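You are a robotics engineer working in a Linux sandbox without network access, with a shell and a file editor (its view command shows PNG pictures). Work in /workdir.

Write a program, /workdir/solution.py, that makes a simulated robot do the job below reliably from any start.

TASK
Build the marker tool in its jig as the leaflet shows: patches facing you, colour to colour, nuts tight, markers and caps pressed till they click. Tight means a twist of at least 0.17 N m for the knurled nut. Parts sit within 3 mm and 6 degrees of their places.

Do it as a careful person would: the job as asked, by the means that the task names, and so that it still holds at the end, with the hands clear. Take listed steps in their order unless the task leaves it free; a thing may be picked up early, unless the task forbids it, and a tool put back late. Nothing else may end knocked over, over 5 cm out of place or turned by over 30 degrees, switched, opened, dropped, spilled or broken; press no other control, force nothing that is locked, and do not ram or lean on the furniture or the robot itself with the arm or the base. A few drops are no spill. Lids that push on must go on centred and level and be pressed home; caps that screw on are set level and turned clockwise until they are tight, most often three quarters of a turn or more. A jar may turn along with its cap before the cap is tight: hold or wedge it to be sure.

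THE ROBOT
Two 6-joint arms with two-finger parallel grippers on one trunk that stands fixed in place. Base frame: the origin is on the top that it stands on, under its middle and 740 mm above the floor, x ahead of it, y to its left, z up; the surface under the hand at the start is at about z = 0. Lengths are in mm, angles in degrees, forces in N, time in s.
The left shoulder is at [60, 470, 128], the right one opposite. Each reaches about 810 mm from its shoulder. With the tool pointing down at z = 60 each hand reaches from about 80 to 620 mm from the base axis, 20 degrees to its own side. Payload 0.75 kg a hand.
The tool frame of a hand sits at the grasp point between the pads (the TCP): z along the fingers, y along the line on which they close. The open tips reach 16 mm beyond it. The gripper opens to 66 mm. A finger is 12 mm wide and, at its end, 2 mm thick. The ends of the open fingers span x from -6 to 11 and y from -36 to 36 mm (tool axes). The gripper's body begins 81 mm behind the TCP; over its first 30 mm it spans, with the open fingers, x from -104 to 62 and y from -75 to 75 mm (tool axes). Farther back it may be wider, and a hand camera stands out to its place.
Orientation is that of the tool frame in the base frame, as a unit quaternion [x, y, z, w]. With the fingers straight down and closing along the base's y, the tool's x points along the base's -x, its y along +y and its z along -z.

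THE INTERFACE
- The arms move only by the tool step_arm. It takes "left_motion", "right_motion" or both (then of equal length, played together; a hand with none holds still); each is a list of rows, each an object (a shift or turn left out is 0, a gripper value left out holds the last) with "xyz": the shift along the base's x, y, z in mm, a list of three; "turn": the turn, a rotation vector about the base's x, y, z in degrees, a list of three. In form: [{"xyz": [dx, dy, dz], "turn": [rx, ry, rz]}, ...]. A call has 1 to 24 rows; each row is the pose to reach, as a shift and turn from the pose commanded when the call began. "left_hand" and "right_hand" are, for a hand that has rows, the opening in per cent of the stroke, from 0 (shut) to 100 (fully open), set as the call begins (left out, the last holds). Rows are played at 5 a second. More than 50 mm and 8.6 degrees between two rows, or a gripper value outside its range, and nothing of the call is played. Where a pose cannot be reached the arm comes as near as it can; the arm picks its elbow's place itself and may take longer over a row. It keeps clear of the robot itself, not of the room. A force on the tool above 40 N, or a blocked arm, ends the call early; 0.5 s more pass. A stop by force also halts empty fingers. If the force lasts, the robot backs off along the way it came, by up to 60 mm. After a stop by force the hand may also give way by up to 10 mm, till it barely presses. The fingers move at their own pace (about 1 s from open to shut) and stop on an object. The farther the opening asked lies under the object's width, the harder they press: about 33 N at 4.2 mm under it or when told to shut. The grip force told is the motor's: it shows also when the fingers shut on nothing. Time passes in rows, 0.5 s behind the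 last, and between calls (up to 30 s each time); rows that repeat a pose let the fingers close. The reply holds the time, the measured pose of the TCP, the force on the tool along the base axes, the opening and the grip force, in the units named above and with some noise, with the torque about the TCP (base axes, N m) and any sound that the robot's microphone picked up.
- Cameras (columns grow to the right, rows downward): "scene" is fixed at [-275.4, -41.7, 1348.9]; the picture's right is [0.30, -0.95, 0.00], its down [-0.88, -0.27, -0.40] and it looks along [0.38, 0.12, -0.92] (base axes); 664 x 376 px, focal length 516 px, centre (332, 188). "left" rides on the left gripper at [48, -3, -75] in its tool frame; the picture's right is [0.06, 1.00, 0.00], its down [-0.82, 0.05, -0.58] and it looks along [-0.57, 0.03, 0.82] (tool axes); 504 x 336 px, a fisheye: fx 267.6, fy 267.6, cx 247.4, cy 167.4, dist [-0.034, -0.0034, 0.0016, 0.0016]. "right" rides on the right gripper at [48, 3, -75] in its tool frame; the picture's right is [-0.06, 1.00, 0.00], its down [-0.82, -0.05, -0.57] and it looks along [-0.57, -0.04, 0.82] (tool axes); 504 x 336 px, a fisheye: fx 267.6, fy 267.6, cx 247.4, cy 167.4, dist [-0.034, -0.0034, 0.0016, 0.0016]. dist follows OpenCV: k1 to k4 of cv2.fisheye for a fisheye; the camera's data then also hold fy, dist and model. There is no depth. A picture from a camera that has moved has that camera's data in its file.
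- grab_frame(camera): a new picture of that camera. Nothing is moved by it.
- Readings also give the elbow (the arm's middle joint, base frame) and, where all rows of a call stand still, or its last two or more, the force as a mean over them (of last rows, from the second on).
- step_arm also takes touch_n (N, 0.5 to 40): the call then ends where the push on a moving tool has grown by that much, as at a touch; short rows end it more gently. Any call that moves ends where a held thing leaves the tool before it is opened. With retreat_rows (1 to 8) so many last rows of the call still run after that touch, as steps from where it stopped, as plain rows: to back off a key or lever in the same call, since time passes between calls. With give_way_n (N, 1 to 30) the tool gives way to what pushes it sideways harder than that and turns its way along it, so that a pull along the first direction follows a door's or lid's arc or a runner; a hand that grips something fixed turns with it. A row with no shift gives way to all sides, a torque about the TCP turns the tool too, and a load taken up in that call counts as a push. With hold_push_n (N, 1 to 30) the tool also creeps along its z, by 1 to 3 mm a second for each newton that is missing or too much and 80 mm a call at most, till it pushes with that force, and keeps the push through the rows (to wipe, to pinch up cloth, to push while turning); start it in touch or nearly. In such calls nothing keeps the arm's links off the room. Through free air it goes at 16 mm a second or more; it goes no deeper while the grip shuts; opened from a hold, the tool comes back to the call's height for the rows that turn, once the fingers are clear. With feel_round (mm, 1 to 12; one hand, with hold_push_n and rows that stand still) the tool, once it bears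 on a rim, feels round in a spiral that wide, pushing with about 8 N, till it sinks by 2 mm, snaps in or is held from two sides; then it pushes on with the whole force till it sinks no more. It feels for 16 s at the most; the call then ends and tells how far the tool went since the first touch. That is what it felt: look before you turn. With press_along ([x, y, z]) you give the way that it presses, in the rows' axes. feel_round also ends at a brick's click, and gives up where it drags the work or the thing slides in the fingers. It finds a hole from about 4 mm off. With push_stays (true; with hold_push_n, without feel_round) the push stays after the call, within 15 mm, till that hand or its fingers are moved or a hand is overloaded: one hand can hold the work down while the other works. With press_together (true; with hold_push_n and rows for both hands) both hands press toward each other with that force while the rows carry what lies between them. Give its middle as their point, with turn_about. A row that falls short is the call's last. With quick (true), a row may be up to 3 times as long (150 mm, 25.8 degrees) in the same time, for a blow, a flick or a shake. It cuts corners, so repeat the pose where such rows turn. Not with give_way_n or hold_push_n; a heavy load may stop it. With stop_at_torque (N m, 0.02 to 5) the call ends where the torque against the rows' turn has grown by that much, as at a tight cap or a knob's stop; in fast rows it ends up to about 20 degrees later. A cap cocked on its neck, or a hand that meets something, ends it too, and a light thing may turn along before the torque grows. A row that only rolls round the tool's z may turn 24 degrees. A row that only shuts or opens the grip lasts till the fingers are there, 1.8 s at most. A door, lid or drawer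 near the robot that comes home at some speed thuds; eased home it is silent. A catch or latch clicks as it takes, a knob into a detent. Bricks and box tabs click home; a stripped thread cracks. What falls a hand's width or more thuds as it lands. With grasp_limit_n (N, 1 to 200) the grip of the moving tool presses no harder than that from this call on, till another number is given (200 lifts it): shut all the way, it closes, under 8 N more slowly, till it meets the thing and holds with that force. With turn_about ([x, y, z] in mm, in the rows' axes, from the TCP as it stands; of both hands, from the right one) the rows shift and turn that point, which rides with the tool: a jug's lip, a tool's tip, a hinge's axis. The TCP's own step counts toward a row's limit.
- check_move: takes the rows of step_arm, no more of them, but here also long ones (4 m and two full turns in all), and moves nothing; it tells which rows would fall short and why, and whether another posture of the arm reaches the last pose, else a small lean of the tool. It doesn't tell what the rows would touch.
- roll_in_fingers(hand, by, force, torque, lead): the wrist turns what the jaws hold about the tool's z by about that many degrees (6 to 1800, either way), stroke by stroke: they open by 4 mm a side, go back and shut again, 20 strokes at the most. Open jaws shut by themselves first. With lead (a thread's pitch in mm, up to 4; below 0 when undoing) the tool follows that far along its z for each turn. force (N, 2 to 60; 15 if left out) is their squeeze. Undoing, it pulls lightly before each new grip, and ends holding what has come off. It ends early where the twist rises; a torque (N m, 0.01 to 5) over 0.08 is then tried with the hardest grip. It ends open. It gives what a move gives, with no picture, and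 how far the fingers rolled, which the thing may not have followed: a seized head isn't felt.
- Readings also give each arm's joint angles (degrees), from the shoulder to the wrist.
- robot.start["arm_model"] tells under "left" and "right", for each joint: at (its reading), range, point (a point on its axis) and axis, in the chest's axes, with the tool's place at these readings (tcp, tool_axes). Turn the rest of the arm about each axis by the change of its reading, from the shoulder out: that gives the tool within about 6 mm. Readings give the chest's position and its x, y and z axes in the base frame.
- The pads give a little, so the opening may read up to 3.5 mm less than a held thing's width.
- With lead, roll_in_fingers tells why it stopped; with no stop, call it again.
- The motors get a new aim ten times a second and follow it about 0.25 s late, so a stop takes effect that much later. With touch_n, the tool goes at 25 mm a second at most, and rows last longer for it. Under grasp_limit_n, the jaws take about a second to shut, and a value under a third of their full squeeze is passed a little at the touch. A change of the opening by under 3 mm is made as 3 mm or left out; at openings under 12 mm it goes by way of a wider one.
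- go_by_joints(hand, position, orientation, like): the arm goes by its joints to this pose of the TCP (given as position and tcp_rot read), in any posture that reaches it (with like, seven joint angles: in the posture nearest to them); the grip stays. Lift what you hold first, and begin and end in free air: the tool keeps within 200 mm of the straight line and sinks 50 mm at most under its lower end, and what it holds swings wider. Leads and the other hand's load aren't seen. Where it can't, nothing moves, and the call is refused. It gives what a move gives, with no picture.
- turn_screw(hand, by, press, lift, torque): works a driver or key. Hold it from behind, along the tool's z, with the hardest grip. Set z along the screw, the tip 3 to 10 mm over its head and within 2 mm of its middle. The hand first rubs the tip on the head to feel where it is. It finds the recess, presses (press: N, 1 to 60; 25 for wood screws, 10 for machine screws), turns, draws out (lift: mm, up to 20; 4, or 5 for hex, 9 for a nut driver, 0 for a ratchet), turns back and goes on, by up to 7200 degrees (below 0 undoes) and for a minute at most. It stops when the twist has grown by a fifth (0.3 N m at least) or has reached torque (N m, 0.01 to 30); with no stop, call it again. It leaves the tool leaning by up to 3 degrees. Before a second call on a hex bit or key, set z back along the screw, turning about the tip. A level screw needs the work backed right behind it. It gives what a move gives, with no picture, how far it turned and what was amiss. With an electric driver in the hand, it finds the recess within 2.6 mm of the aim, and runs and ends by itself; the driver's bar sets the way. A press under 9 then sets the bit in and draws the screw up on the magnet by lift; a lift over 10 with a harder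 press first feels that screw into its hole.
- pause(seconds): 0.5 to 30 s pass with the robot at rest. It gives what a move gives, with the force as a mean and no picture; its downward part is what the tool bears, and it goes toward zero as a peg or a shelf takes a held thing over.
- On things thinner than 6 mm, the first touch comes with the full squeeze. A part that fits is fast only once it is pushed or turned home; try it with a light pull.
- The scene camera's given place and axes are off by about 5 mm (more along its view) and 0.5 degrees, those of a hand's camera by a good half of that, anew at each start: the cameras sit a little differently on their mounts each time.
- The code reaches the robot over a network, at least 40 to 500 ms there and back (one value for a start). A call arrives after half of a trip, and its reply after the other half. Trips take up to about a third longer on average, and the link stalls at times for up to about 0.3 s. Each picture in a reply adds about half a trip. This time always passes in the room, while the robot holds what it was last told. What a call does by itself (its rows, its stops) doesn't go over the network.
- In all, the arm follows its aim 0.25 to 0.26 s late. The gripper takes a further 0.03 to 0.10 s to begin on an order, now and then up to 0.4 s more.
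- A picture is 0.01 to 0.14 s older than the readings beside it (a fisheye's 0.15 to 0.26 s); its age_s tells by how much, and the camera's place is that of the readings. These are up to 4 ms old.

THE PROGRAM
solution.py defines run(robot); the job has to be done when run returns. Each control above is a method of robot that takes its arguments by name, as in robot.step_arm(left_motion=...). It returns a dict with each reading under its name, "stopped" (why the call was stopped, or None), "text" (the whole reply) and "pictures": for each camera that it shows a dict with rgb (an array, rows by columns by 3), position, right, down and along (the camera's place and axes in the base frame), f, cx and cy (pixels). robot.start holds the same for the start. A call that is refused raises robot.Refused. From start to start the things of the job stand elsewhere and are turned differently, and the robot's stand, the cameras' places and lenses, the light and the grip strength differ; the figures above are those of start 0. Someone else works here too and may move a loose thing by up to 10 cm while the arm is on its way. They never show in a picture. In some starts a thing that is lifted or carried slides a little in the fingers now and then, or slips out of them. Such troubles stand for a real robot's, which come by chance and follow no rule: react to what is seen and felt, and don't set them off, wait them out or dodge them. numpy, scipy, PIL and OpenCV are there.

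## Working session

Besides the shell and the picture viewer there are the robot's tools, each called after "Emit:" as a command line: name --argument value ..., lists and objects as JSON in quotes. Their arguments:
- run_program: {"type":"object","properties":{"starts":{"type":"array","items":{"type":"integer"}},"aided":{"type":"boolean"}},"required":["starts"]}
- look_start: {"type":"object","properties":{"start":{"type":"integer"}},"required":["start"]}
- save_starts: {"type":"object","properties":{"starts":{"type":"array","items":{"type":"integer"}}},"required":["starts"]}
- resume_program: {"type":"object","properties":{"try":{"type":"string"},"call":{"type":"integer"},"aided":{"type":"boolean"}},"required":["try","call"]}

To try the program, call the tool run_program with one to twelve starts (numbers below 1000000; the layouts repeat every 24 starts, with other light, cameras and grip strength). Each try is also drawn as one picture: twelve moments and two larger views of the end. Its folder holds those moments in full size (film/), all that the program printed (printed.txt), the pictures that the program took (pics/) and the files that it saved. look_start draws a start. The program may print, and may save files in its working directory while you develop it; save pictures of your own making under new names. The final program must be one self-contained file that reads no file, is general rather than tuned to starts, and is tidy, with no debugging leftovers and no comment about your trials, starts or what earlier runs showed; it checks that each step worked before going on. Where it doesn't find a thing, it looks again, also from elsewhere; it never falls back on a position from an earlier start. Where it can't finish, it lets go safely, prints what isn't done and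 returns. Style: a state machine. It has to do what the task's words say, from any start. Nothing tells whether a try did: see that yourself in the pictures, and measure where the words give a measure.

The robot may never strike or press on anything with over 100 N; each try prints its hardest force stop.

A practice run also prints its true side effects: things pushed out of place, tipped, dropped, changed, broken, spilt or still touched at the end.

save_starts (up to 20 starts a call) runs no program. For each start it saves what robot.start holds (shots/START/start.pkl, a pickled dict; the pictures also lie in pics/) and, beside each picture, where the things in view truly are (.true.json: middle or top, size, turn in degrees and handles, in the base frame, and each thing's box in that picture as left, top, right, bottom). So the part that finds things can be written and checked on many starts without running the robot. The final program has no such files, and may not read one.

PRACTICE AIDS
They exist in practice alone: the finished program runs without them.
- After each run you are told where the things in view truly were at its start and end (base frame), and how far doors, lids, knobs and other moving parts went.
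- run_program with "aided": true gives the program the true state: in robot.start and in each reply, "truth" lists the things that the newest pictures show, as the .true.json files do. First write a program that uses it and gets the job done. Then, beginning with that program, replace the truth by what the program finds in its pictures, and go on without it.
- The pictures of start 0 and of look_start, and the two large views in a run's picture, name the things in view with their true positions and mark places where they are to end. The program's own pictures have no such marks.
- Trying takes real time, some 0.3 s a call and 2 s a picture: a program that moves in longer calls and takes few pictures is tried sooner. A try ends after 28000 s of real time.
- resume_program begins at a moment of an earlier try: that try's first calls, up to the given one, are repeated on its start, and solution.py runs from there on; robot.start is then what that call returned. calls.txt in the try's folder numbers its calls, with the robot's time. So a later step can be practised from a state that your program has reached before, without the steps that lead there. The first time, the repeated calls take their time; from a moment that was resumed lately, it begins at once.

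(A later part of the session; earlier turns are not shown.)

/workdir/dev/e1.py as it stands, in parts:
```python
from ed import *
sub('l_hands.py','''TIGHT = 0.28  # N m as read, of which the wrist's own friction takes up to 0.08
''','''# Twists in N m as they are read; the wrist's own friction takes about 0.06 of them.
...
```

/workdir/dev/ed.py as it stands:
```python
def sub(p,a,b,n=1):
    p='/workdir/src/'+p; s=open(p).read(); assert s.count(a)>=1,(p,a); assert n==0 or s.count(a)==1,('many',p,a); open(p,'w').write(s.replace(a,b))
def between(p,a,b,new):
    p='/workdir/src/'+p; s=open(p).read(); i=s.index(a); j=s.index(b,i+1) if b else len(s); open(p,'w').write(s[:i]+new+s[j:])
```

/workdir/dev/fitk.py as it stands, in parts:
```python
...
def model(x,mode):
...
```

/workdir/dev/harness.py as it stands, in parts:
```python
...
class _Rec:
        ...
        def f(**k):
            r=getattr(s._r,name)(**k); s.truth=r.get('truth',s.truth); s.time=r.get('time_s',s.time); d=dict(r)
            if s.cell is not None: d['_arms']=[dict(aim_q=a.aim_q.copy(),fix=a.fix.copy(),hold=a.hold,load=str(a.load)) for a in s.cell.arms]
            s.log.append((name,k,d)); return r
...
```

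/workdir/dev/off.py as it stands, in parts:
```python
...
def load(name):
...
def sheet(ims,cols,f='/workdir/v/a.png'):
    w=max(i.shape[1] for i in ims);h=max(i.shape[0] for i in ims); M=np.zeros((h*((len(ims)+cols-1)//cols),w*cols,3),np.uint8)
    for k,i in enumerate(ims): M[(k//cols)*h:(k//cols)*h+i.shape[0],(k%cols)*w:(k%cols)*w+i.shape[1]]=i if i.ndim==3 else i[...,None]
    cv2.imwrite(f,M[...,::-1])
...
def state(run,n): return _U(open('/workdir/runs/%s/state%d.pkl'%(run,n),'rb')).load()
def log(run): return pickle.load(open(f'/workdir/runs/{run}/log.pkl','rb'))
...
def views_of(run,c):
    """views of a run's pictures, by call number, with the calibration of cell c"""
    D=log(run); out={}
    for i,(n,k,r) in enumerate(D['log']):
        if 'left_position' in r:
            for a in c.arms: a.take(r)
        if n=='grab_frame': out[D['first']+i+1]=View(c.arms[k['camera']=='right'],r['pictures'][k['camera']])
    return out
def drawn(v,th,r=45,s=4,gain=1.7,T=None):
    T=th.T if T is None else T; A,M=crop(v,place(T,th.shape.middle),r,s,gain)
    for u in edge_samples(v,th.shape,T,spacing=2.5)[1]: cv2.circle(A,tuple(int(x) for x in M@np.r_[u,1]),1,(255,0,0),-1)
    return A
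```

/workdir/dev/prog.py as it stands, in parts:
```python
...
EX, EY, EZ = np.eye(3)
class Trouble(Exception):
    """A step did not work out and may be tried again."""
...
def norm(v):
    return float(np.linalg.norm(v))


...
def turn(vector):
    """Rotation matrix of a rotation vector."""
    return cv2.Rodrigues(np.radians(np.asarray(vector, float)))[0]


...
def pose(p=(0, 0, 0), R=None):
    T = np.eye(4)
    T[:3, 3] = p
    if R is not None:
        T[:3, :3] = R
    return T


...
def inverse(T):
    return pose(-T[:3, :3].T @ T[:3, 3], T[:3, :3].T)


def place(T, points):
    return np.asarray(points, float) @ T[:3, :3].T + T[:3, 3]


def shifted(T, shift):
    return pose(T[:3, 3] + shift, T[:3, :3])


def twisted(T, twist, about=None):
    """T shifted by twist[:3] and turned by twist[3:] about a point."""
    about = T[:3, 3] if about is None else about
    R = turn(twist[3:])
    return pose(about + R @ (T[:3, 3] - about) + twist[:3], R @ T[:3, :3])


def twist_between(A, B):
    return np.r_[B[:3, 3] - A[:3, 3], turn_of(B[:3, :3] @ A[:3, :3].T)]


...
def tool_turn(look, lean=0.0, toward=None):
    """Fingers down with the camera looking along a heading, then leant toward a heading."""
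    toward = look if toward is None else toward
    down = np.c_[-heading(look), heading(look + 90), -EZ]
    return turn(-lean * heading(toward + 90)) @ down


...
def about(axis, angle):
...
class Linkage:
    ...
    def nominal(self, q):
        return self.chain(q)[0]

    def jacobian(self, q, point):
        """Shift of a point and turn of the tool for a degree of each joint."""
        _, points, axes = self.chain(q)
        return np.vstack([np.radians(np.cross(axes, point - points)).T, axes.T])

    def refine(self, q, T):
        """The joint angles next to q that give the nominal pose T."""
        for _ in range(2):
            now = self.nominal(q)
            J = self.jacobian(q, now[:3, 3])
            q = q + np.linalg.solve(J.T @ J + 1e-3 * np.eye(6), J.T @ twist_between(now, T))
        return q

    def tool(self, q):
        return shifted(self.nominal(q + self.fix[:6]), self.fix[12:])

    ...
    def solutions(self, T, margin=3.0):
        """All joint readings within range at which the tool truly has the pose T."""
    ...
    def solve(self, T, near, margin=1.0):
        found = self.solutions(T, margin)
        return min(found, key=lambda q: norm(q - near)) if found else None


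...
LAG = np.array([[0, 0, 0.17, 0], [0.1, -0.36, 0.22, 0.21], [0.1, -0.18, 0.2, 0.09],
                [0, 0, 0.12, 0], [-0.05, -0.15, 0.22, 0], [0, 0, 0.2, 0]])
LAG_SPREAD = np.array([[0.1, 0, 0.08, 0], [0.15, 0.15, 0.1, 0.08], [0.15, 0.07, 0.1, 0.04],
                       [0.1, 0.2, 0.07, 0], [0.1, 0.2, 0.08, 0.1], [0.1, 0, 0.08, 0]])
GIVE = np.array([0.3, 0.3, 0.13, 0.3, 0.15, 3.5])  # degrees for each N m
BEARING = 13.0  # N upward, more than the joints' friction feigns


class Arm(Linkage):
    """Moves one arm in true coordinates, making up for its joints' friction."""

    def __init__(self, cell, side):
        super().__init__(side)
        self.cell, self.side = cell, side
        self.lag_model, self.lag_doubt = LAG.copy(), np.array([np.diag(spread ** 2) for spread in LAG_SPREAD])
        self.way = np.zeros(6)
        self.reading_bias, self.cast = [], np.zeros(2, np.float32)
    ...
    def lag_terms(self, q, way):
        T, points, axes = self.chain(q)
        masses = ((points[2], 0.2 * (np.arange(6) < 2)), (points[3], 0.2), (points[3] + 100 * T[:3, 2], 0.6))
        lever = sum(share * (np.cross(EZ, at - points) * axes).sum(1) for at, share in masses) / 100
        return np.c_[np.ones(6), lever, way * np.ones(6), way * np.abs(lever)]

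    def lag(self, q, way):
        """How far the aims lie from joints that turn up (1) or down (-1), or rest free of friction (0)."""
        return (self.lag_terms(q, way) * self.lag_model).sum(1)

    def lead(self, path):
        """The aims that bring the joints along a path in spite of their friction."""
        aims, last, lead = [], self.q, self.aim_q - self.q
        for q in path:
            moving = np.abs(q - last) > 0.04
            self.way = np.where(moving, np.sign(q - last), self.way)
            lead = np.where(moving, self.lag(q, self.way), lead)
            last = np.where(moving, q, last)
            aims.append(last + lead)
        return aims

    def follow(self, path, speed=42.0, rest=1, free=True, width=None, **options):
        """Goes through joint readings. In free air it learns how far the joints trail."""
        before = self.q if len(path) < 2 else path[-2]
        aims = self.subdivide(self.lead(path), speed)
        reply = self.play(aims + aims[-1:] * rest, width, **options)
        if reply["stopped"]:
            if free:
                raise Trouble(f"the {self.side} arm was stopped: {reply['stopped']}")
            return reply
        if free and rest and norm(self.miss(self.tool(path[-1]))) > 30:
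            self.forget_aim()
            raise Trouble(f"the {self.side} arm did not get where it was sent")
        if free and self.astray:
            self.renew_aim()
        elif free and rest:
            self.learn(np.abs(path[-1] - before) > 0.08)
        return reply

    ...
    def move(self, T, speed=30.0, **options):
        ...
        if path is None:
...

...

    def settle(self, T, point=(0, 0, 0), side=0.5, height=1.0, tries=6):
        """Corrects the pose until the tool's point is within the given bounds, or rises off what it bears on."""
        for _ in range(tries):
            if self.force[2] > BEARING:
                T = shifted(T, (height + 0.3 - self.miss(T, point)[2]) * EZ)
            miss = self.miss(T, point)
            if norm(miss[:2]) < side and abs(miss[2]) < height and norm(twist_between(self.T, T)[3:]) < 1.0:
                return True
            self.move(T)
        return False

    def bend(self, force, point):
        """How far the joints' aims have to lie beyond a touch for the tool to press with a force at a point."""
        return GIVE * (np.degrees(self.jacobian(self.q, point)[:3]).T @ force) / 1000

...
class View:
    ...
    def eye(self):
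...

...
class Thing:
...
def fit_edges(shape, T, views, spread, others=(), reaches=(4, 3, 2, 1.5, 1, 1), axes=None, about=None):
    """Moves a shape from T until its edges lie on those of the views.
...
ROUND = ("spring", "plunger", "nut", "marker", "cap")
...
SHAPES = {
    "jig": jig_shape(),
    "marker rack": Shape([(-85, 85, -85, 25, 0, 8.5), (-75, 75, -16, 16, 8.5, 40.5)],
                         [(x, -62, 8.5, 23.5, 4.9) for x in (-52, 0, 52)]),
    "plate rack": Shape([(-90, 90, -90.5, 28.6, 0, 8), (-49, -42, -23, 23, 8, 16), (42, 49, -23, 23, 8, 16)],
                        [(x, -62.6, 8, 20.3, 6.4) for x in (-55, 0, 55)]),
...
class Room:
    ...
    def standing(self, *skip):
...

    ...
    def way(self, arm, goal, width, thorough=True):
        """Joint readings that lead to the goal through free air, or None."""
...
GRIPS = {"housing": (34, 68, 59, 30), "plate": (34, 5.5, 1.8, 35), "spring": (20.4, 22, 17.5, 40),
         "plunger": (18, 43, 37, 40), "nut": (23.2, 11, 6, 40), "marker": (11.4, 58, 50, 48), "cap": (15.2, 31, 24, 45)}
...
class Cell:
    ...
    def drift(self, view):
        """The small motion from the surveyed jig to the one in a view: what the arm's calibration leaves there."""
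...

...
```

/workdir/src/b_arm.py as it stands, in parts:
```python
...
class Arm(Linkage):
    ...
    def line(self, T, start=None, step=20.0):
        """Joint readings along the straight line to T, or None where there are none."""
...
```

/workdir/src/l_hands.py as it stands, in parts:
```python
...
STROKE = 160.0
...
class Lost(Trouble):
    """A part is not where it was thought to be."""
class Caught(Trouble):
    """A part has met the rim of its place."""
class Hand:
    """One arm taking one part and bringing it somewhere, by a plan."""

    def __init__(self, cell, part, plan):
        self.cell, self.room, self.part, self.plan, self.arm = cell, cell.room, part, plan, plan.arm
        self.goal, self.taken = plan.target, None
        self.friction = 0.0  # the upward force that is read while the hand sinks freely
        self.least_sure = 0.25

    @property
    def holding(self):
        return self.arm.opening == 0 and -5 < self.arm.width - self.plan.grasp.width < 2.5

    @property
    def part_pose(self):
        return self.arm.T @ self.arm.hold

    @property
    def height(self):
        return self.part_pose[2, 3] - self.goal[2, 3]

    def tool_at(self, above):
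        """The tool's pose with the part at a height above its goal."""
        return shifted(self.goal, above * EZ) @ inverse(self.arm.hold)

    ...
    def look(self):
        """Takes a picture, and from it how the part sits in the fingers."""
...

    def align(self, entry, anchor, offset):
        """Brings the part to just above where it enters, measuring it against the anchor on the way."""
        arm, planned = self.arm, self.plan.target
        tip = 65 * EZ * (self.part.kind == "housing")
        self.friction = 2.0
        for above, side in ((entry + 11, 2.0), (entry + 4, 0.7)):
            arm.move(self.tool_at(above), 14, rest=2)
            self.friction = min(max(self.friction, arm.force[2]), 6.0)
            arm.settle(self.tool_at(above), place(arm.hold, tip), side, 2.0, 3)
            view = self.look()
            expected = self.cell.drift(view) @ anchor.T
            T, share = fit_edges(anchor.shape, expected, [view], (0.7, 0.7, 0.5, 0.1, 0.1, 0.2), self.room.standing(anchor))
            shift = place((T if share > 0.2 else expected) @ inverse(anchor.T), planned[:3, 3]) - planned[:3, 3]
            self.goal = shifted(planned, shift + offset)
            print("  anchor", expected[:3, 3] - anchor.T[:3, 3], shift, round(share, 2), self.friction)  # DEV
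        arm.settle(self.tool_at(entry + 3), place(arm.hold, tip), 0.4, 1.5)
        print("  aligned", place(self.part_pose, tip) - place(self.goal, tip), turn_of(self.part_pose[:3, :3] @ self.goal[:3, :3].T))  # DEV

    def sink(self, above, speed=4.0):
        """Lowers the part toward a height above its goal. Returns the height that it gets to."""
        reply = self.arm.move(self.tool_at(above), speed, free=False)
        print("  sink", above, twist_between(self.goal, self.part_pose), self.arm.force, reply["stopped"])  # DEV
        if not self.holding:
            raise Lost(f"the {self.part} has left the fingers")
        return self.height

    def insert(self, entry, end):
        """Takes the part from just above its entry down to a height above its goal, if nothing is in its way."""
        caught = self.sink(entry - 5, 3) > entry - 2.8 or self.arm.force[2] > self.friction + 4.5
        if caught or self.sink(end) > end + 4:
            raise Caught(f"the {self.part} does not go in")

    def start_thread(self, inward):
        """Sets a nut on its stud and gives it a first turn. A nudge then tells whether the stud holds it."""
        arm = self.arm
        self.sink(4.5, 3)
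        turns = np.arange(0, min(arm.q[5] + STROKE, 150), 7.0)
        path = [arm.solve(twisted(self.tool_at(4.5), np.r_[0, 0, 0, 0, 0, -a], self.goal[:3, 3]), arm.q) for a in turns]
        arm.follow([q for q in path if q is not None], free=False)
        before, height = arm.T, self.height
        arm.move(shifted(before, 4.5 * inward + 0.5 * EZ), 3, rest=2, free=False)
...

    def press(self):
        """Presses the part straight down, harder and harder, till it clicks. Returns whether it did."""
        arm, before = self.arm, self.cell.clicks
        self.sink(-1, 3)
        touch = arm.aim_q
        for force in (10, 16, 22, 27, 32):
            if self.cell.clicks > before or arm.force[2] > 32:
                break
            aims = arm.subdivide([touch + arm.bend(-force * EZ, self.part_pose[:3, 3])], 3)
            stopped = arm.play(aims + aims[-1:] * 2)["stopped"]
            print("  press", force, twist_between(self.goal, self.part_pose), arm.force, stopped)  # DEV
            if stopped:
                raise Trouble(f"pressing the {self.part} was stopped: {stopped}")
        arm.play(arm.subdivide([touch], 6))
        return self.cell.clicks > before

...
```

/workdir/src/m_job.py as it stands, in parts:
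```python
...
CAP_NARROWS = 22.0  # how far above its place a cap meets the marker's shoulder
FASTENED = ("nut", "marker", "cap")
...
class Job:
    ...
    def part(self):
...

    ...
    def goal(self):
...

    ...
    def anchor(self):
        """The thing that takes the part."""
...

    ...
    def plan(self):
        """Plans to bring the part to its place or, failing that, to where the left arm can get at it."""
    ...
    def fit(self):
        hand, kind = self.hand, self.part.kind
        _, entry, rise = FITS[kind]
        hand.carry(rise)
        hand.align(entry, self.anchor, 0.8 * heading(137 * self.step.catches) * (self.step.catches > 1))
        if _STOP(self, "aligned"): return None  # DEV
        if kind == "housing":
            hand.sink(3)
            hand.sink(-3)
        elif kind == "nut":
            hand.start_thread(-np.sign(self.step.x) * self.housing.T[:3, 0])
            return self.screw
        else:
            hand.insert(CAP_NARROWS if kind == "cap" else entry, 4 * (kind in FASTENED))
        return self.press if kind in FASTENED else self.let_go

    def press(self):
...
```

```bash
cd /workdir/dev; cat > e2.py <<'E'
from ed import *
sub('b_arm.py','''BEARING = 13.0  # N upward, more than the joints' friction feigns
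''','''BEARING = 13.0  # N upward, more than the joints' friction feigns
SCATTER = 0.08  # degrees by which a joint that is driven is apt to miss
''')
between('b_arm.py','    def lead(self, path):','    def follow(self','''    def lead(self, path):
        """The aims that bring the joints along a path in spite of their friction."""
        aims, last = [], self.q
        for q in path:
            moving = np.abs(q - last) > 0.04
            self.way = np.where(moving, np.sign(q - last), self.way)
            last = np.where(moving, q, last)
            aims.append(last + self.lag(q, self.way * moving))
        return aims

''')
between('b_arm.py','    def settle(self','    def bend(self','''    def settle(self, T, point=(0, 0, 0), side=0.5, height=1.0, tries=6, yaw=1.5):
        """Corrects the pose until the tool's point is within the given bounds, or rises off what it bears on."""
        bounds = np.array([side, side, height, 1.2, 1.2, yaw])
        for _ in range(tries):
            if self.force[2] > BEARING:
                T = shifted(T, (height + 0.3 - self.miss(T, point)[2]) * EZ)
            miss = np.r_[self.miss(T, point), twist_between(self.T, T)[3:]] / bounds
            if max(norm(miss[:2]), *np.abs(miss[2:])) < 1:
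                return
            self.follow([self.q + least_step(self.jacobian(self.q, self.read_at(point)) / bounds[:, None], miss)], 40)

    def read_at(self, point):
        return place(self.read, point)

    def swing(self, point, rise):
        """The joint step that raises a point of the tool by the shoulder alone."""
        return rise / self.jacobian(self.q, self.read_at(point))[2, 1] * (np.arange(6) == 1)

''')
sub('b_arm.py','''class Arm(Linkage):''','''def least_step(J, miss):
    """The joint step that best takes away a miss. It drives few joints, since each that is driven scatters."""
    options = []
    for driven in itertools.product((0, 1), repeat=6):
        A = J * driven
        step = np.linalg.solve(A.T @ A + 1e-4 * np.eye(6), A.T @ miss)
        options.append((norm(miss - A @ step) ** 2 + norm(SCATTER * A) ** 2, step))
    return min(options, key=lambda option: option[0])[1]


class Arm(Linkage):''')
E
cp -r ../src /tmp/src_050; python3 e2.py; cat > simj.py <<'E'
from off import *
import prog
rng=np.random.default_rng(0)
S=pickle.load(open('/workdir/shots/17/start.pkl','rb'))
class Sim:
    Refused=Exception
    def __init__(s): s.robot=s; s.start=S; s.arm=Arm(s,'left'); s.n=0
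    def call(s,name,**k):
        a=s.arm; s.n+=1; noise=rng.normal(0,0.15,6); q=s.q
        for row in k['left_motion']:
            T=twisted(a.aim,np.r_[row['xyz'],row['turn']]); aim=a.refine(a.refine(q,T),T)+noise
            terms=lambda w:(a.lag_terms(q,w)*s.model).sum(1)
            q=np.clip(q,aim-terms(1),aim-terms(-1))
        s.q=q; a.q=q.copy(); a.read=a.nominal(q); a.force=np.zeros(3); return dict(stopped=None,text='')
def old(self,T,point,side,height,tries):
    for _ in range(tries):
        miss=self.miss(T,point)
        if norm(miss[:2])<side and abs(miss[2])<height and norm(twist_between(self.T,T)[3:])<1: return
        self.move(T)
def trial(mode,side=0.4,tries=8,lean=0):
    s=Sim(); a=s.arm; s.model=LAG+rng.normal(0,1,(6,4))*LAG_SPREAD*0.3; s.model[:,2]=abs(s.model[:,2])
    R=tool_turn(0,lean); tip=R.T@(-22*EZ); E=pose((266,213,112),R)
    s.q=a.q=a.solutions(shifted(E,25*EZ))[0]; a.read=a.nominal(a.q); a.aim_q=a.q+a.lag(a.q,0); a.aim=a.nominal(a.aim_q); a.astray=False
    a.move(shifted(E,4*EZ),14); s.n=0
    if mode=='old':
        old(a,shifted(E,3*EZ),tip,0.4,1.5,6); n=s.n; A=place(a.T,tip); a.move(shifted(E,-5*EZ),3)
    else:
        T=a.tool(a.solve(E,a.q)+a.swing(tip,3)); a.settle(T,tip,side,1.2,tries); n=s.n; A=place(a.T,tip)
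        a.follow([a.q+a.swing(tip,-5+a.miss(E,tip)[2])],17)
    B=place(a.T,tip); G=place(E,tip)
    e=B-G if mode=='old' else place(a.tool(a.q+a.swing(tip,G[2]-B[2])),tip)-G
    return n,norm(e[:2]),norm((e[:2]+rng.normal(0,0.35,2)))
if __name__=='__main__':
  for mode,sc,side,tries,lean in [('old',0,0,0,0),('new',0.08,0.4,8,0),('new',0.05,0.4,8,0),('new',0.12,0.4,8,0),('new',0.08,0.5,8,0),('new',0.08,0.3,8,0),('new',0.08,0.4,8,55),('old',0,0,0,55)]:
    prog.SCATTER=sc; R=np.array([trial(mode,side,tries,lean) for _ in range(200)])
    print(mode,sc,side,tries,lean,'calls %.1f rms %.2f p90 %.2f catch %.2f'%(R[:,0].mean(),np.sqrt((R[:,1]**2).mean()),np.percentile(R[:,1],90),(R[:,2]>1.05).mean()))
E
timeout 500 python3 simj.py
```

```text
old 0 0 0 0 calls 3.7 rms 1.42 p90 2.20 catch 0.58
new 0.08 0.4 8 0 calls 2.9 rms 0.58 p90 0.86 catch 0.12
new 0.05 0.4 8 0 calls 3.2 rms 0.60 p90 0.91 catch 0.17
new 0.12 0.4 8 0 calls 3.5 rms 0.68 p90 1.04 catch 0.19
new 0.08 0.5 8 0 calls 2.2 rms 0.53 p90 0.87 catch 0.14
new 0.08 0.3 8 0 calls 4.1 rms 0.57 p90 0.98 catch 0.14
new 0.08 0.4 8 55 calls 2.5 rms 0.50 p90 0.78 catch 0.11
old 0 0 0 55 calls 3.3 rms 1.40 p90 2.27 catch 0.52
```

```bash
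cd /workdir/dev; cat > e3.py <<'E'
from ed import *
between('l_hands.py','    def align(self','    def press(self):','''    def align(self, entry, anchor, offset):
        """Brings the part near to where it enters, measuring it against the anchor on the way."""
        arm, planned = self.arm, self.plan.target
        self.friction = 2.0
        for above, side in ((entry + 11, 2.5), (entry + 4, 1.5)):
            arm.move(self.tool_at(above), 14, rest=2)
            self.friction = min(max(self.friction, arm.force[2]), 6.0)
            arm.settle(self.tool_at(above), self.tip, side, 2.0, 3)
            view = self.look()
            expected = self.cell.drift(view) @ anchor.T
            T, share = fit_edges(anchor.shape, expected, [view], (0.7, 0.7, 0.5, 0.1, 0.1, 0.2), self.room.standing(anchor))
            shift = place((T if share > 0.2 else expected) @ inverse(anchor.T), planned[:3, 3]) - planned[:3, 3]
            self.goal = shifted(planned, shift + offset)
            print("  anchor", expected[:3, 3] - anchor.T[:3, 3], shift, round(share, 2), self.friction)  # DEV

    def enter(self, entry, depth):
        """Swings the part through its entry by the shoulder alone, which keeps it best to its line. Returns its height."""
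        arm = self.arm
        q = arm.solve(self.tool_at(entry), arm.q)
        if q is None:
            raise Trouble(f"the place of the {self.part} is out of reach")
        poised = arm.tool(q + arm.swing(self.tip, 3))
        arm.settle(poised, self.tip, 0.45, 1.2, 9, 1.5 if self.part.kind in ROUND else 0.35)
        print("  aligned", -arm.miss(poised, self.tip), twist_between(poised, arm.T)[3:])  # DEV
        arm.follow([arm.q + arm.swing(self.tip, entry - depth - self.height)], 3, free=False)
        print("  enter", entry - depth, twist_between(self.goal, self.part_pose), self.arm.force)  # DEV
        return self.height

    def sink(self, above, speed=4.0):
        """Lowers the part toward a height above its goal. Returns the height that it gets to."""
        self.arm.move(self.tool_at(above), speed, free=False)
        print("  sink", above, twist_between(self.goal, self.part_pose), self.arm.force)  # DEV
        if not self.holding:
            raise Lost(f"the {self.part} has left the fingers")
        return self.height

    def insert(self, entry, end):
        """Takes the part from just above its entry down to a height above its goal, if nothing is in its way."""
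        caught = self.enter(entry, 7) > entry - 4 or self.sink(entry - 12, 3) > entry - 9
        if caught or self.arm.force[2] > self.friction + 4.5 or self.sink(end) > end + 4:
            raise Caught(f"the {self.part} does not go in")

    def spin(self, q6, above):
        """Turns a nut about its own axis till the last joint has about an angle."""
        arm = self.arm
        R, turns = arm.T[:3, :3], np.linspace(0, q6 - arm.q[5], math.ceil(abs(q6 - arm.q[5]) / 7) + 1)
        path = [pose(self.goal[:3, 3] + above * EZ, about(2, a) @ R @ arm.hold[:3, :3]) @ inverse(arm.hold) for a in turns]
        arm.follow([q for q in (arm.solve(T, arm.q) for T in path) if q is not None], free=False)

    def start_thread(self, inward):
        """Sets a nut on its stud and gives it a first turn. A nudge then tells whether the stud holds it."""
        arm = self.arm
        self.enter(8, 4)
        self.spin(max(arm.q[5] - 150, -STROKE), 4.5)
        before = arm.T
        for reach in (4.5, 7.5):
            arm.move(shifted(before, reach * inward + 0.5 * EZ), 3, rest=2, free=False)
            give = -arm.miss(before) @ inward
            print("  nudge", round(give, 2), self.part_pose[:3, 3] - self.goal[:3, 3], arm.force)  # DEV
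        arm.move(before, 3, free=False)

''')
sub('l_hands.py','''    def tool_at(self, above):''','''    @property
    def tip(self):
        """The point of the part that enters first, in the tool's frame."""
        return place(self.arm.hold, 65 * EZ * (self.part.kind == "housing"))

    def tool_at(self, above):''')
sub('m_job.py','''            hand.sink(3)
            hand.sink(-3)
''','''            hand.enter(entry, 7)
            hand.sink(-3)
''')
sub('m_job.py','''        else:
            hand.insert(CAP_NARROWS if kind == "cap" else entry, 4 * (kind in FASTENED))
''','''        elif kind == "cap":
            hand.sink(CAP_NARROWS + 4)
            hand.insert(CAP_NARROWS, 4)
        else:
            hand.insert(entry, 4 * (kind in FASTENED))
''')
sub('b_arm.py','''            self.follow([self.q + least_step(self.jacobian(self.q, self.read_at(point)) / bounds[:, None], miss)], 40)

    def read_at(self, point):
        return place(self.read, point)
''','''            self.follow([self.q + least_step(self.jacobian(self.q, place(self.read, point)) / bounds[:, None], miss)])
''')
sub('b_arm.py','self.read_at(point)','place(self.read, point)')
E
python3 e3.py; cat > t6.py <<'E'
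from off import *
for run in ('048_start108','049_start132','050_start113'):
    D=log(run); G=D['log']; ns=sorted(int(f.split('state')[-1][:-4]) for f in glob.glob(f'/workdir/runs/{run}/state*.pkl'))
    job=state(run,ns[-1]); V=views_of(run,job.cell); first=None
    for i,(n,k,r) in enumerate(G):
        if n!='grab_frame': continue
        A=r['_arms'][k['camera']=='right']
        if A['load']=='None' or 'spring' in A['load']: first=None; continue
        if first is None: first=A['hold']
        kind=A['load'].split()[-1]; v=V[i+1]; shape=SHAPES[kind]; pt=GRIPS[kind][1]*EZ
        def fit(slid,spread,reaches): return fit_edges(shape,shifted(v.tool@first,-slid*EZ),[v],spread,(),reaches,v.tool[:3,:3],pt)
        fits=[fit(0,(0.4,0.4,0.5,1,0.6,1),(4,3,2,1.5,1,1))]+[fit(s,(1.5,0.4,1.5,1,4,1),(8,5,3,2,1.5,1,1)) for s in (0,4,9)]
        b=max(fits[1:],key=lambda f:f[1])
        if b[1]>fits[0][1]+0.04: print(run[:3],i+1,A['load'],'%.2f %.2f'%(fits[0][1],b[1]),twist_between(v.tool@first,fits[0][0]),twist_between(v.tool@first,b[0]))
E
timeout 500 python3 t6.py
```

```text
048 352 nut 0.34 0.55 [ 0.76  1.32  1.15 -0.12  0.63  0.01] [ 0.64  1.26  1.09 -0.96  2.17 -0.01]
048 375 nut 0.46 0.67 [-0.34 -1.1   0.79  0.27 -0.32  0.01] [-0.39 -0.25  0.67  5.51 -0.12  0.04]
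048 380 nut 0.46 0.67 [-0.36 -0.75  0.23  0.49 -0.05  0.  ] [-0.43  0.6   0.07  8.74  0.13  0.04]
048 382 nut 0.47 0.67 [-0.34 -0.76  0.31  0.44 -0.   -0.  ] [-0.35  0.46 -0.01  8.34 -0.1   0.04]
048 485 nut 0.48 0.52 [-0.55 -0.06 -1.08 -0.94  0.26 -0.02] [-1.16 -0.21 -1.35 -1.78  2.68 -0.02]
048 503 nut 0.27 0.49 [ 0.67 -0.92  1.67 -0.33 -0.78 -0.  ] [  3.12  -3.57   1.84 -12.23 -12.69   0.24]
048 506 nut 0.38 0.55 [-0.31 -1.22  1.84 -1.07 -0.2  -0.01] [-0.3  -3.57  0.4  -5.87 -0.21  0.01]
048 508 nut 0.42 0.56 [-0.38 -1.21  1.91 -0.89  0.12  0.01] [-0.38 -2.39  0.3   1.44  0.3   0.  ]
048 518 nut 0.44 0.51 [-0.39 -1.55  1.13  0.14  0.23 -0.  ] [-0.29 -2.95  0.04 -1.81  0.   -0.02]
048 528 nut 0.47 0.68 [-0.35 -1.1   0.55  0.75  0.1   0.  ] [-0.36 -1.47 -0.31  2.4   0.37  0.03]
048 541 nut 0.56 0.70 [-0.29 -1.17  0.64  0.86  0.02  0.01] [-0.3  -1.17  0.25  2.42  0.14  0.04]
048 546 nut 0.56 0.70 [-0.36 -1.12  0.66  0.91  0.31 -0.01] [-0.33 -0.95  0.41  2.82  0.2   0.01]
048 551 nut 0.49 0.67 [-0.37 -1.02  0.85  0.63  0.3  -0.02] [-0.34 -1.12  0.38  2.38  0.33  0.02]
048 557 nut 0.63 0.69 [-0.36 -1.21  0.44  1.13  0.39 -0.01] [-0.37 -1.38  0.01  1.67  0.39  0.02]
048 562 nut 0.58 0.64 [-0.31 -0.96  1.38 -1.09 -0.16 -0.01] [-0.36 -2.35  0.79 -4.52  0.12 -0.02]
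048 567 nut 0.52 0.64 [-0.21 -0.29  1.51 -1.63 -0.04 -0.01] [-0.27 -2.06  1.26 -6.9   0.17 -0.07]
049 331 teal plunger 0.52 0.58 [ 0.34 -0.23 -0.59  0.05 -0.15  0.  ] [ 0.41 -0.38 -3.36  0.7  -0.17  0.  ]
049 426 nut 0.59 0.66 [-0.44 -0.17  0.21 -0.04  0.18 -0.  ] [-1.84 -0.14  1.57 -0.09  2.82  0.01]
049 455 nut 0.65 0.72 [ 0.06 -0.22  0.77  0.75  0.38 -0.01] [ 0.15  0.52  2.96  0.63 -0.05 -0.  ]
049 908 purple marker 0.45 0.50 [-0.08 -0.84 -0.5  -0.18 -0.19  0.  ] [ 0.78  0.11  1.62  2.33 -2.5   0.02]
049 911 purple marker 0.47 0.51 [-0.13 -0.86 -0.52 -0.27 -0.07 -0.  ] [ 0.79  0.05  1.59  2.3  -2.43 -0.05]
049 971 teal cap 0.63 0.71 [ 0.63  0.06 -0.59 -0.01 -0.6  -0.21] [ 0.81 -0.16 -1.64  0.01 -1.63  0.01]
049 991 teal cap 0.71 0.77 [ 0.7   0.07 -0.82 -0.01 -0.03  0.17] [ 0.79 -0.05  1.39  0.02  5.31  0.48]
049 1032 purple cap 0.52 0.57 [ 0.09 -0.34 -0.97 -0.4  -0.    0.11] [ 0.23 -1.01 -2.99 -2.17  0.01 -0.07]
049 1051 purple cap 0.52 0.72 [-0.25  0.21 -0.98 -0.61 -0.09  0.59] [-0.13 -0.39 -2.72 -7.22 -0.05  0.55]
049 1054 purple cap 0.61 0.70 [-0.08  0.26 -0.61  0.62  0.25  0.08] [-3.65 -0.91 -1.08 -0.    0.98  0.02]
049 1056 purple cap 0.59 0.69 [-0.41  0.24 -0.6   0.82  0.44  0.01] [-3.5  -0.81 -0.6   0.11  1.4  -0.01]
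049 1085 orange cap 0.72 0.79 [ 0.02 -0.89  1.25  0.01  0.09  0.57] [ 0.02 -1.75  2.3   0.03 -0.28  0.31]
050 284 purple plunger 0.63 0.68 [ 0.39  2.17 -0.27  1.07 -0.33  0.02] [ 0.4   2.18 -0.26  0.95 -0.14 -0.  ]
050 289 purple plunger 0.52 0.67 [ 0.39  2.45  0.34  1.66 -0.99  0.06] [ 0.29  2.22 -0.67  1.28 -0.03 -0.01]
050 365 nut 0.65 0.70 [-0.04  0.02  0.98 -0.29  0.54 -0.  ] [-0.2   0.53  1.96  0.26  0.37  0.  ]
050 370 nut 0.65 0.74 [-0.1   0.09  0.89  0.11  0.61 -0.01] [ 0.12  1.11  3.17  0.4  -0.25  0.  ]
```

```bash
cd /workdir/dev; awk '/^\[1037/{f=1} /^\[1068/{f=0} f' ../runs/049_start132/printed.txt | cut -c1-130; cat > t7.py <<'E'
from off import *
ims=[]
for run,calls in (('049_start132',(1051,1054,1056)),('050_start113',(365,368,370))):
    D=log(run); G=D['log']; ns=sorted(int(f.split('state')[-1][:-4]) for f in glob.glob(f'/workdir/runs/{run}/state*.pkl'))
    job=state(run,ns[-1]); V=views_of(run,job.cell)
    for c in calls:
        A=G[c][2]['_arms'][0]; kind=A['load'].split()[-1]; v=V[c]
        ims.append(drawn(v,Thing(kind,SHAPES[kind],v.tool@A['hold']),r=85 if kind=='cap' else 60,s=3 if kind=='cap' else 4))
        print(c,[(t['centre'],t['tilt']) for t in G[c-1][2]['truth'] if t['name']=='purple marker cap'],place(v.tool@A['hold'],SHAPES[kind].middle))
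sheet(ims,3)
E
python3 t7.py
```

```text
[1037 t=1952] purple cap
  inspect purple cap 2 0.92 0.3577964534351872
purple cap left  cost 13.1 lean 55 35.2 27.2
  pick purple cap [ 0.    0.59  3.76  7.14 -0.11  0.56] 1.03
  pick purple cap [-0.08 -0.2  -0.02 -0.28 -0.02  0.1 ] 0.97
  grip 14.3 [ 0.75  0.26  0.34 -0.12 -0.03 -0.03]
  hold [-2.13 -0.12  1.74  0.34 -7.23 -0.38] 0.72 14.3
  hold [-1.73 -0.07  3.51  0.15 -0.95 -0.2 ] 0.7 14.3
  anchor [0. 0. 0.] [ 1.09 -1.77 -0.25] 0.4 4.4
  hold [-1.61 -0.15  3.26  0.28 -1.32 -0.38] 0.69 14.3
  anchor [0. 0. 0.] [ 0.77 -1.76 -0.44] 0.37 4.4
  aligned [-0.29 -0.26 38.58] [-0.04 -0.01  0.12]
  sink 17.0 [-0.33  0.06 16.14  0.29 -0.13  0.14] [ 1.6 -0.7  3.9] None
  sink 4 [ 0.22  0.09  3.75  0.16 -0.04  0.03] [ 1.4 -1.9  5. ] None
  sink -1 [ 0.18 -0.84  1.56 -0.15  0.28  0.29] [ 3.1 -1.4 12.1] None
  press 10 [ 0.15 -0.63 -1.19 -0.19  0.54  0.31] [ 1.5   0.35 15.27] None
  HEARD snap
  press 16 [ 0.08 -1.   -2.66 -0.26  0.68  0.22] [ 2.23 -0.3  19.68] None
  check [ 0.56 -1.82 -0.85  0.38  0.25  0.  ] 0.72
1051 [([358.0, 238.0, 52.0], 89)] [360.63 239.88  53.26]
1054 [([219.0, 167.0, 224.0], 1)] [217.54 165.19 222.94]
1056 [([224.0, 165.0, 218.0], 7)] [222.57 163.67 216.79]
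365 [([394.0, -153.0, 8.0], 90)] [256.21  74.4   49.06]
368 [([394.0, -153.0, 8.0], 90)] [266.11 283.83 125.96]
370 [([394.0, -153.0, 8.0], 90)] [264.68 283.41 122.37]
```

View /workdir/v/a.png

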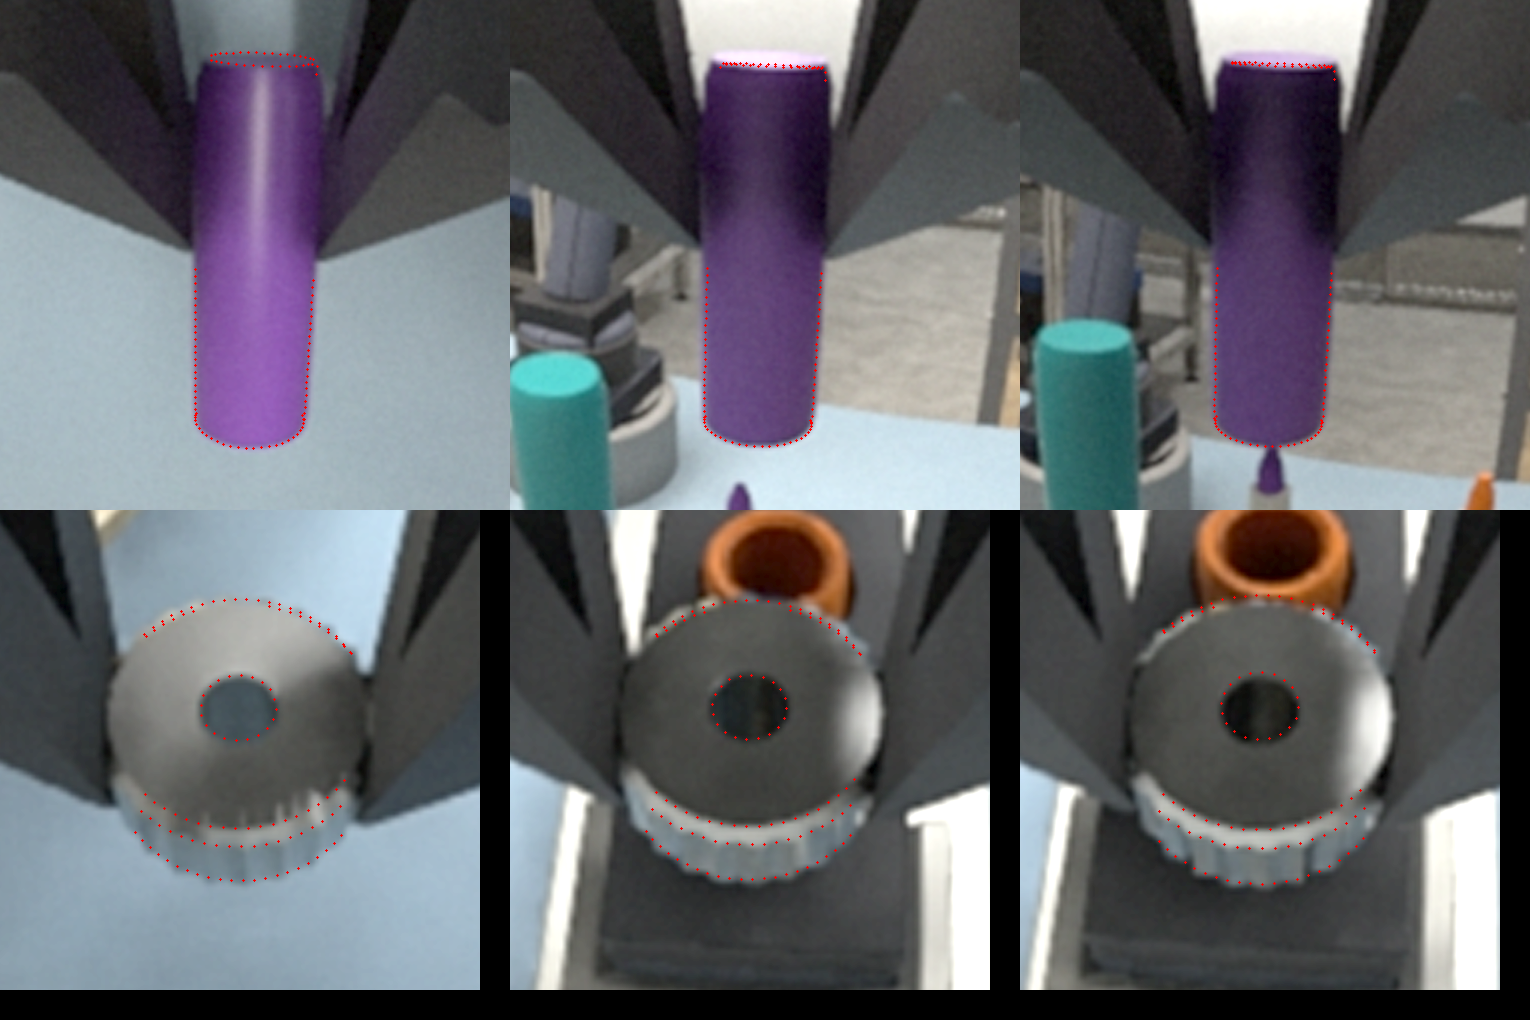

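```bash
cd /workdir; sed -n '1,258p' src/h_find.py
```

```text
# ------------------------------------------------------------ finding things

BENCH = (0.0, 620.0, -290.0, 660.0)


class Chart:
    """A grid over a part of the bench, onto which the views are laid at a chosen height."""

    def __init__(self, views, bounds=BENCH, step=2.0):
        self.views, self.step = views, step
        self.xy = np.stack(np.meshgrid(np.arange(*bounds[:2], step), np.arange(*bounds[2:], step), indexing="ij"), -1)
        self.fields = {}

    def points(self, z):
        return np.dstack([self.xy, z + np.zeros(self.xy.shape[:2])])

    def laid(self, z, others=()):
        """For each view, its pixel under each cell, and how much it counts there."""
        points = self.points(z)
        for view in self.views:
            weight = np.clip((560 - np.linalg.norm(points - view.eye, axis=-1)) / 260, 0, 1)
            uv = np.zeros(self.xy.shape, np.float32)
            uv[weight > 0], seen = in_sight(view, points[weight > 0], others)
            weight[weight > 0] *= seen
            yield view, uv, weight.astype(np.float32)

    def edges(self, z):
        """The edges at a height, as vectors of twice their direction."""
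        if z not in self.fields:
            total, count = 0.0, 0.7
            for view, uv, weight in self.laid(z):
                image = np.log(cv2.GaussianBlur(sample(view.rgb, uv).astype(np.float32), (0, 0), 0.7) + 12)
                gx, gy = (cv2.Sobel(image, -1, *order) / 8 for order in ((0, 1), (1, 0)))
                field = np.dstack([(gx * gx - gy * gy).sum(2), 2 * (gx * gy).sum(2)])
                weight = cv2.erode(weight, np.ones((5, 5)))
                total += field * (weight / (np.hypot(field[..., 0], field[..., 1]) + 0.004))[..., None]
                count += weight
            self.fields[z] = cv2.GaussianBlur(total / count[..., None], (0, 0), 0.8)
        return self.fields[z]

    def peaks(self, score, count, apart):
        """The cells of the best scores that lie some way apart."""
        score, found = score.copy(), []
        for _ in range(count):
            cell = np.unravel_index(score.argmax(), score.shape)
            found.append(cell)
            score[np.linalg.norm(self.xy - self.xy[cell], axis=-1) < apart] = -np.inf
        return found

    def likely_poses(self, shape, base, levels, yaws, count=3):
        """Upright poses at which a shape's level edges best match those of the chart."""
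        half, scores = int(shape.radius / self.step + norm(shape.middle[:2]) / self.step) + 2, []
        for yaw in yaws:
            score = 0.0
            for level in levels:
                edges = shape.edges[(np.abs(shape.edges[:, 2] - level) < 0.1) & (np.abs(shape.edges[:, 5]) < 0.1)]
                at = np.rint(edges[:, :3] @ about(2, yaw).T / self.step).astype(int) + half
                twice = 2 * (np.arctan2(edges[:, 4], edges[:, 3]) + math.radians(yaw + 90))
                for k, part in enumerate((np.cos(twice), np.sin(twice))):
                    kernel = np.zeros((2 * half + 1,) * 2, np.float32)
                    np.add.at(kernel, (at[:, 0], at[:, 1]), part)
                    score += cv2.filter2D(self.edges(base + level)[..., k], -1, kernel, borderType=cv2.BORDER_CONSTANT)
            scores.append(score)
        best = np.argmax(scores, axis=0)
        return [flat_pose(*self.xy[c], base, yaws[best[c]]) for c in self.peaks(np.max(scores, axis=0), count, 25)]


def nearest_views(views, point, count=7, others=()):
    """The closest views that have a point in sight."""
    around = point + np.array([(0, 0, 0), (25, 0, 0), (-25, 0, 0), (0, 25, 0), (0, -25, 0)])
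    seeing = [v for v in views if norm(v.eye - point) < 520 and in_sight(v, around, others)[1].sum() > 1]
    return sorted(seeing, key=lambda v: norm(v.eye - point))[:count]


LEVELS = {"jig": (10, 84.5), "marker rack": (8.5, 40.5), "plate rack": (8,), "housing": (80,), "plate": (10,)}


def find_big(kind, chart, others, bases=(0.0,), yaws=range(0, 360, 4)):
    """The best pose of an upright thing with straight edges, and the share of its edges found."""
    shape, fits = SHAPES[kind], []
    for base in bases:
        for T in chart.likely_poses(shape, base, LEVELS[kind], yaws):
            views = nearest_views(chart.views, place(T, shape.middle))
            for turned in (T, T @ flat_pose(0, 0, 0, 180)) if kind in ("housing", "plate rack") else (T,):
                turned = shifted(turned, place(T, shape.middle) - place(turned, shape.middle))
                fits.append(fit_edges(shape, turned, views, (4, 4, 4, 1, 1, 3), others))
    return max(fits, key=lambda fit: fit[1])


# Colours are log(R / G), log(B / G), counted from a neutral grey.
HUES = {"orange": (0.64, -0.77), "purple": (0.44, 0.9), "teal": (-1.0, 0.05)}
MAT_COLOUR = np.array([-0.18, 0.15])


def chroma(view):
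    if "chroma" not in view.cache:
        light = np.log(cv2.GaussianBlur(view.rgb.astype(np.float32), (0, 0), 0.8) + 3)
        view.cache["chroma"] = light[..., ::2] - light[..., 1:2]
    return view.cache["chroma"] - view.arm.cast


def balance_colours(arm, views):
    """Takes a camera's colour cast from the mat, which fills most of the bench."""
    points, arm.cast = Chart([], (80, 460, -200, 560), 12).points(0).reshape(-1, 3), np.zeros(2, np.float32)
    seen = [sample(chroma(v), uv[ok]) for v in views if v.arm is arm for uv, ok in [in_sight(v, points)]]
    arm.cast = (np.median(np.vstack(seen), axis=0) - MAT_COLOUR).astype(np.float32)


def evidence(view, colour):
    """From 0 to 1, how much each pixel looks like a colour or, with none, like a spring's thin wire."""
    if ("evidence", colour) not in view.cache:
        if colour:
            a, b = HUES[colour]
            along, off = chroma(view) @ np.float32((a, b)), np.abs(chroma(view) @ np.float32((-b, a)))
            value = (along - 1.1 * np.maximum(off - 0.08, 0) - 0.22) / 0.2
        else:
            smooth = cv2.GaussianBlur(view.rgb, (0, 0), 0.8).astype(np.float32)
            plain = cv2.GaussianBlur(cv2.medianBlur(view.rgb, 9), (0, 0), 0.8).astype(np.float32)
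            fine = cv2.GaussianBlur(np.linalg.norm(smooth - plain, axis=2), (0, 0), 0.8)
            value = np.maximum(fine / np.median(fine[open_mask(view) > 0]) - 1.3, 0) / 4
            value = cv2.morphologyEx(value, cv2.MORPH_CLOSE, cv2.getStructuringElement(cv2.MORPH_ELLIPSE, (5, 5)))
        view.cache["evidence", colour] = np.clip(value, 0, 1 if colour else 9).astype(np.float32)
    return view.cache["evidence", colour]


def own_evidence(view, thing, colour):
    """A mask of the pixels where a known thing itself shows a colour or fine lines."""
    mask = np.zeros(view.rgb.shape[:2], np.uint8)
    if thing.kind == "housing" or thing.kind in ROUND and colour in (None, thing.colour):
        points = patch(BORES[COLOURS.index(colour)])[:, :3] if colour and thing.kind == "housing" else thing.shape.rims
        hull = cv2.convexHull(view.project(place(thing.T, points)).astype(np.int32))
        cv2.polylines(cv2.fillConvexPoly(mask, hull, 1), [hull], True, 1, 5)
    elif colour is None:
        for u, v in edge_samples(view, thing.shape, thing.T, spacing=2)[1]:
            cv2.circle(mask, (round(u), round(v)), 3, 1, -1)
    return mask > 0


def unexplained(view, colour, others):
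    """The pixels where the known things give no evidence of their own."""
    mask = open_mask(view) > 0
    for thing in others:
        if thing.kind in SHAPES and angle_between(thing.middle - view.eye, view.T[:3, 2]) < 85:
            key = "own", thing.kind, thing.T.tobytes(), colour
            if key not in view.cache:
                view.cache[key] = np.nonzero(own_evidence(view, thing, colour))
            mask[view.cache[key]] = False
    return mask.astype(np.float32)


BORE_RINGS = np.array([ring(z, 8)[::3, :3] for z in (0, 30)])


class Blob:
    """The evidence for a small part round one place, against which its outline is tried."""

    def __init__(self, views, colour, others, point, size):
        self.layers = []
        for view in views:
            far = norm(point - view.eye)
            grid = np.stack(np.meshgrid(np.arange(0, 504, 4), np.arange(0, 336, 4)), -1) + 1.5
            off = np.linalg.norm(grid - view.project(point), axis=-1)
            near = off < 1.3 * size * view.f / far + 6
            seen = near.astype(np.float32)
            seen[near] = in_sight(view, view.eye + view.rays(grid[near]) * (far - 16), others)[1]
            seen = (cv2.resize(seen, view.rgb.shape[1::-1]) > 0.7) * unexplained(view, colour, others)
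            value = evidence(view, colour)
            if colour is None:
                core = cv2.resize((off < 11 * view.f / far).astype(np.float32), view.rgb.shape[1::-1]) * seen > 0.5
                value = np.minimum(value / max(np.percentile(value[core], 40), 0.5), 1) if core.any() else value
            both = np.dstack([((2.6 if colour else 2) * value - 1) * seen, seen]) * (far / view.f) ** 2
            self.layers.append((view, np.cumsum(both, axis=1, dtype=np.float32)))

    def score(self, shape, T):
        hollow = self.measure(place(T, BORE_RINGS), True) if shape.clear else (0, 0)
        return self.measure(place(T, shape.rims))[0] - hollow[0]

    def measure(self, points, through=False):
        """The evidence inside the points' outline (or through two rings), less that against, and the area seen."""
        total = np.zeros(2)
        for view, sums in self.layers:
            uv = view.project(points).astype(np.float32)
            if through:
                area, uv = cv2.intersectConvexConvex(*map(cv2.convexHull, uv))
                if area < 4:
                    continue
            hull = cv2.convexHull(uv)[:, 0]
            hull = np.vstack([hull, hull[:1]])
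            run = np.r_[0, np.cumsum(np.hypot(*np.diff(hull, axis=0).T))]
            at = np.linspace(0, run[-1], 161)
            u, v = np.interp(at, run, hull[:, 0]), np.interp(at, run, hull[:, 1])
            total += (v[2::2] - v[:-2:2]) @ sample(sums, np.c_[np.clip(u[1::2] - 0.5, 0, 503), v[1::2]])
        return total

    def climb(self, shape, T, moves, scales=(3, 1.5, 0.7)):
        """Moves a pose by the given twists while its score grows."""
        best = self.score(shape, T)
        for scale in scales:
            for _ in range(5):
                before = best
                for move in np.vstack([moves, -moves]):
                    new = twisted(T, scale * move, place(T, shape.middle))
                    score = self.score(shape, new)
                    if score > best:
                        T, best = new, score
                if best == before:
                    break
        return T, best

    def contrast(self, shape, T):
        """How much more evidence there is inside the outline than round it, from 0 to about 1."""
        points = place(T, shape.rims)
        middle = place(T, shape.middle)
        inner, outer = self.measure(points), self.measure(points + 9 * unit(points - middle))
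        around = (outer[0] - inner[0] - 50) / (outer[1] - inner[1] + 100)
        if shape.clear:
            inner -= self.measure(place(T, BORE_RINGS), True)
        return (min(inner[0] / (inner[1] + 100), 1) - around) / 2


def support(things, xy):
    """The height of what a small part would rest on."""
    points = np.concatenate([xy, np.full(np.shape(xy)[:-1] + (1,), 4.0)], -1)
    height = np.zeros(points.shape[:-1])
    for thing in things:
        if thing.kind in ("jig", "marker rack", "plate rack"):
            height = np.where(thing.distance(points) < 1, thing.shape.boxes[0, 2, 1], height)
    return height


def is_lying(T):
    return abs(T[2, 2]) < 0.7


def lying_pose(shape, point, yaw):
    """A round part lying on a point with its z axis along a heading."""
    R = np.c_[-EZ, heading(yaw + 90), heading(yaw)]
    return pose(point + EZ * shape.rounds[:, 4].max() - R @ shape.middle, R)


SLIDES, SPIN = np.eye(6)[:2], np.eye(6)[5:] * 3


def refit(thing, views, others, slack=3.0):
    """A resting part's pose as the views show it, and how sure it is that it is there (above 0.4: it is)."""
    shape, lying = thing.shape, is_lying(thing.T)
    if thing.kind == "spring":
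        blob = Blob(views, None, others, thing.middle, 45)
        T, _ = blob.climb(shape, thing.T, np.vstack([SLIDES, SPIN]) if lying else SLIDES, (2, 1, 0.4))
        return T, blob.contrast(shape, T)
    tilt, rise = 0.5 if thing.kind in ROUND and not lying else 4.0, 0.25 if thing.kind == "nut" else 0.7
    T, share = fit_edges(shape, thing.T, views, (slack, slack, rise, tilt, tilt, slack), others, (6, 4, 3, 2, 1.5, 1, 1))
    if thing.kind == "nut":
        return T, min(share * 1.3, nut_likeness(T, views, others))
    return T, min(share * 1.3, 1.5 * colour_shown(thing, T, views, others) if thing.colour else 1)
```

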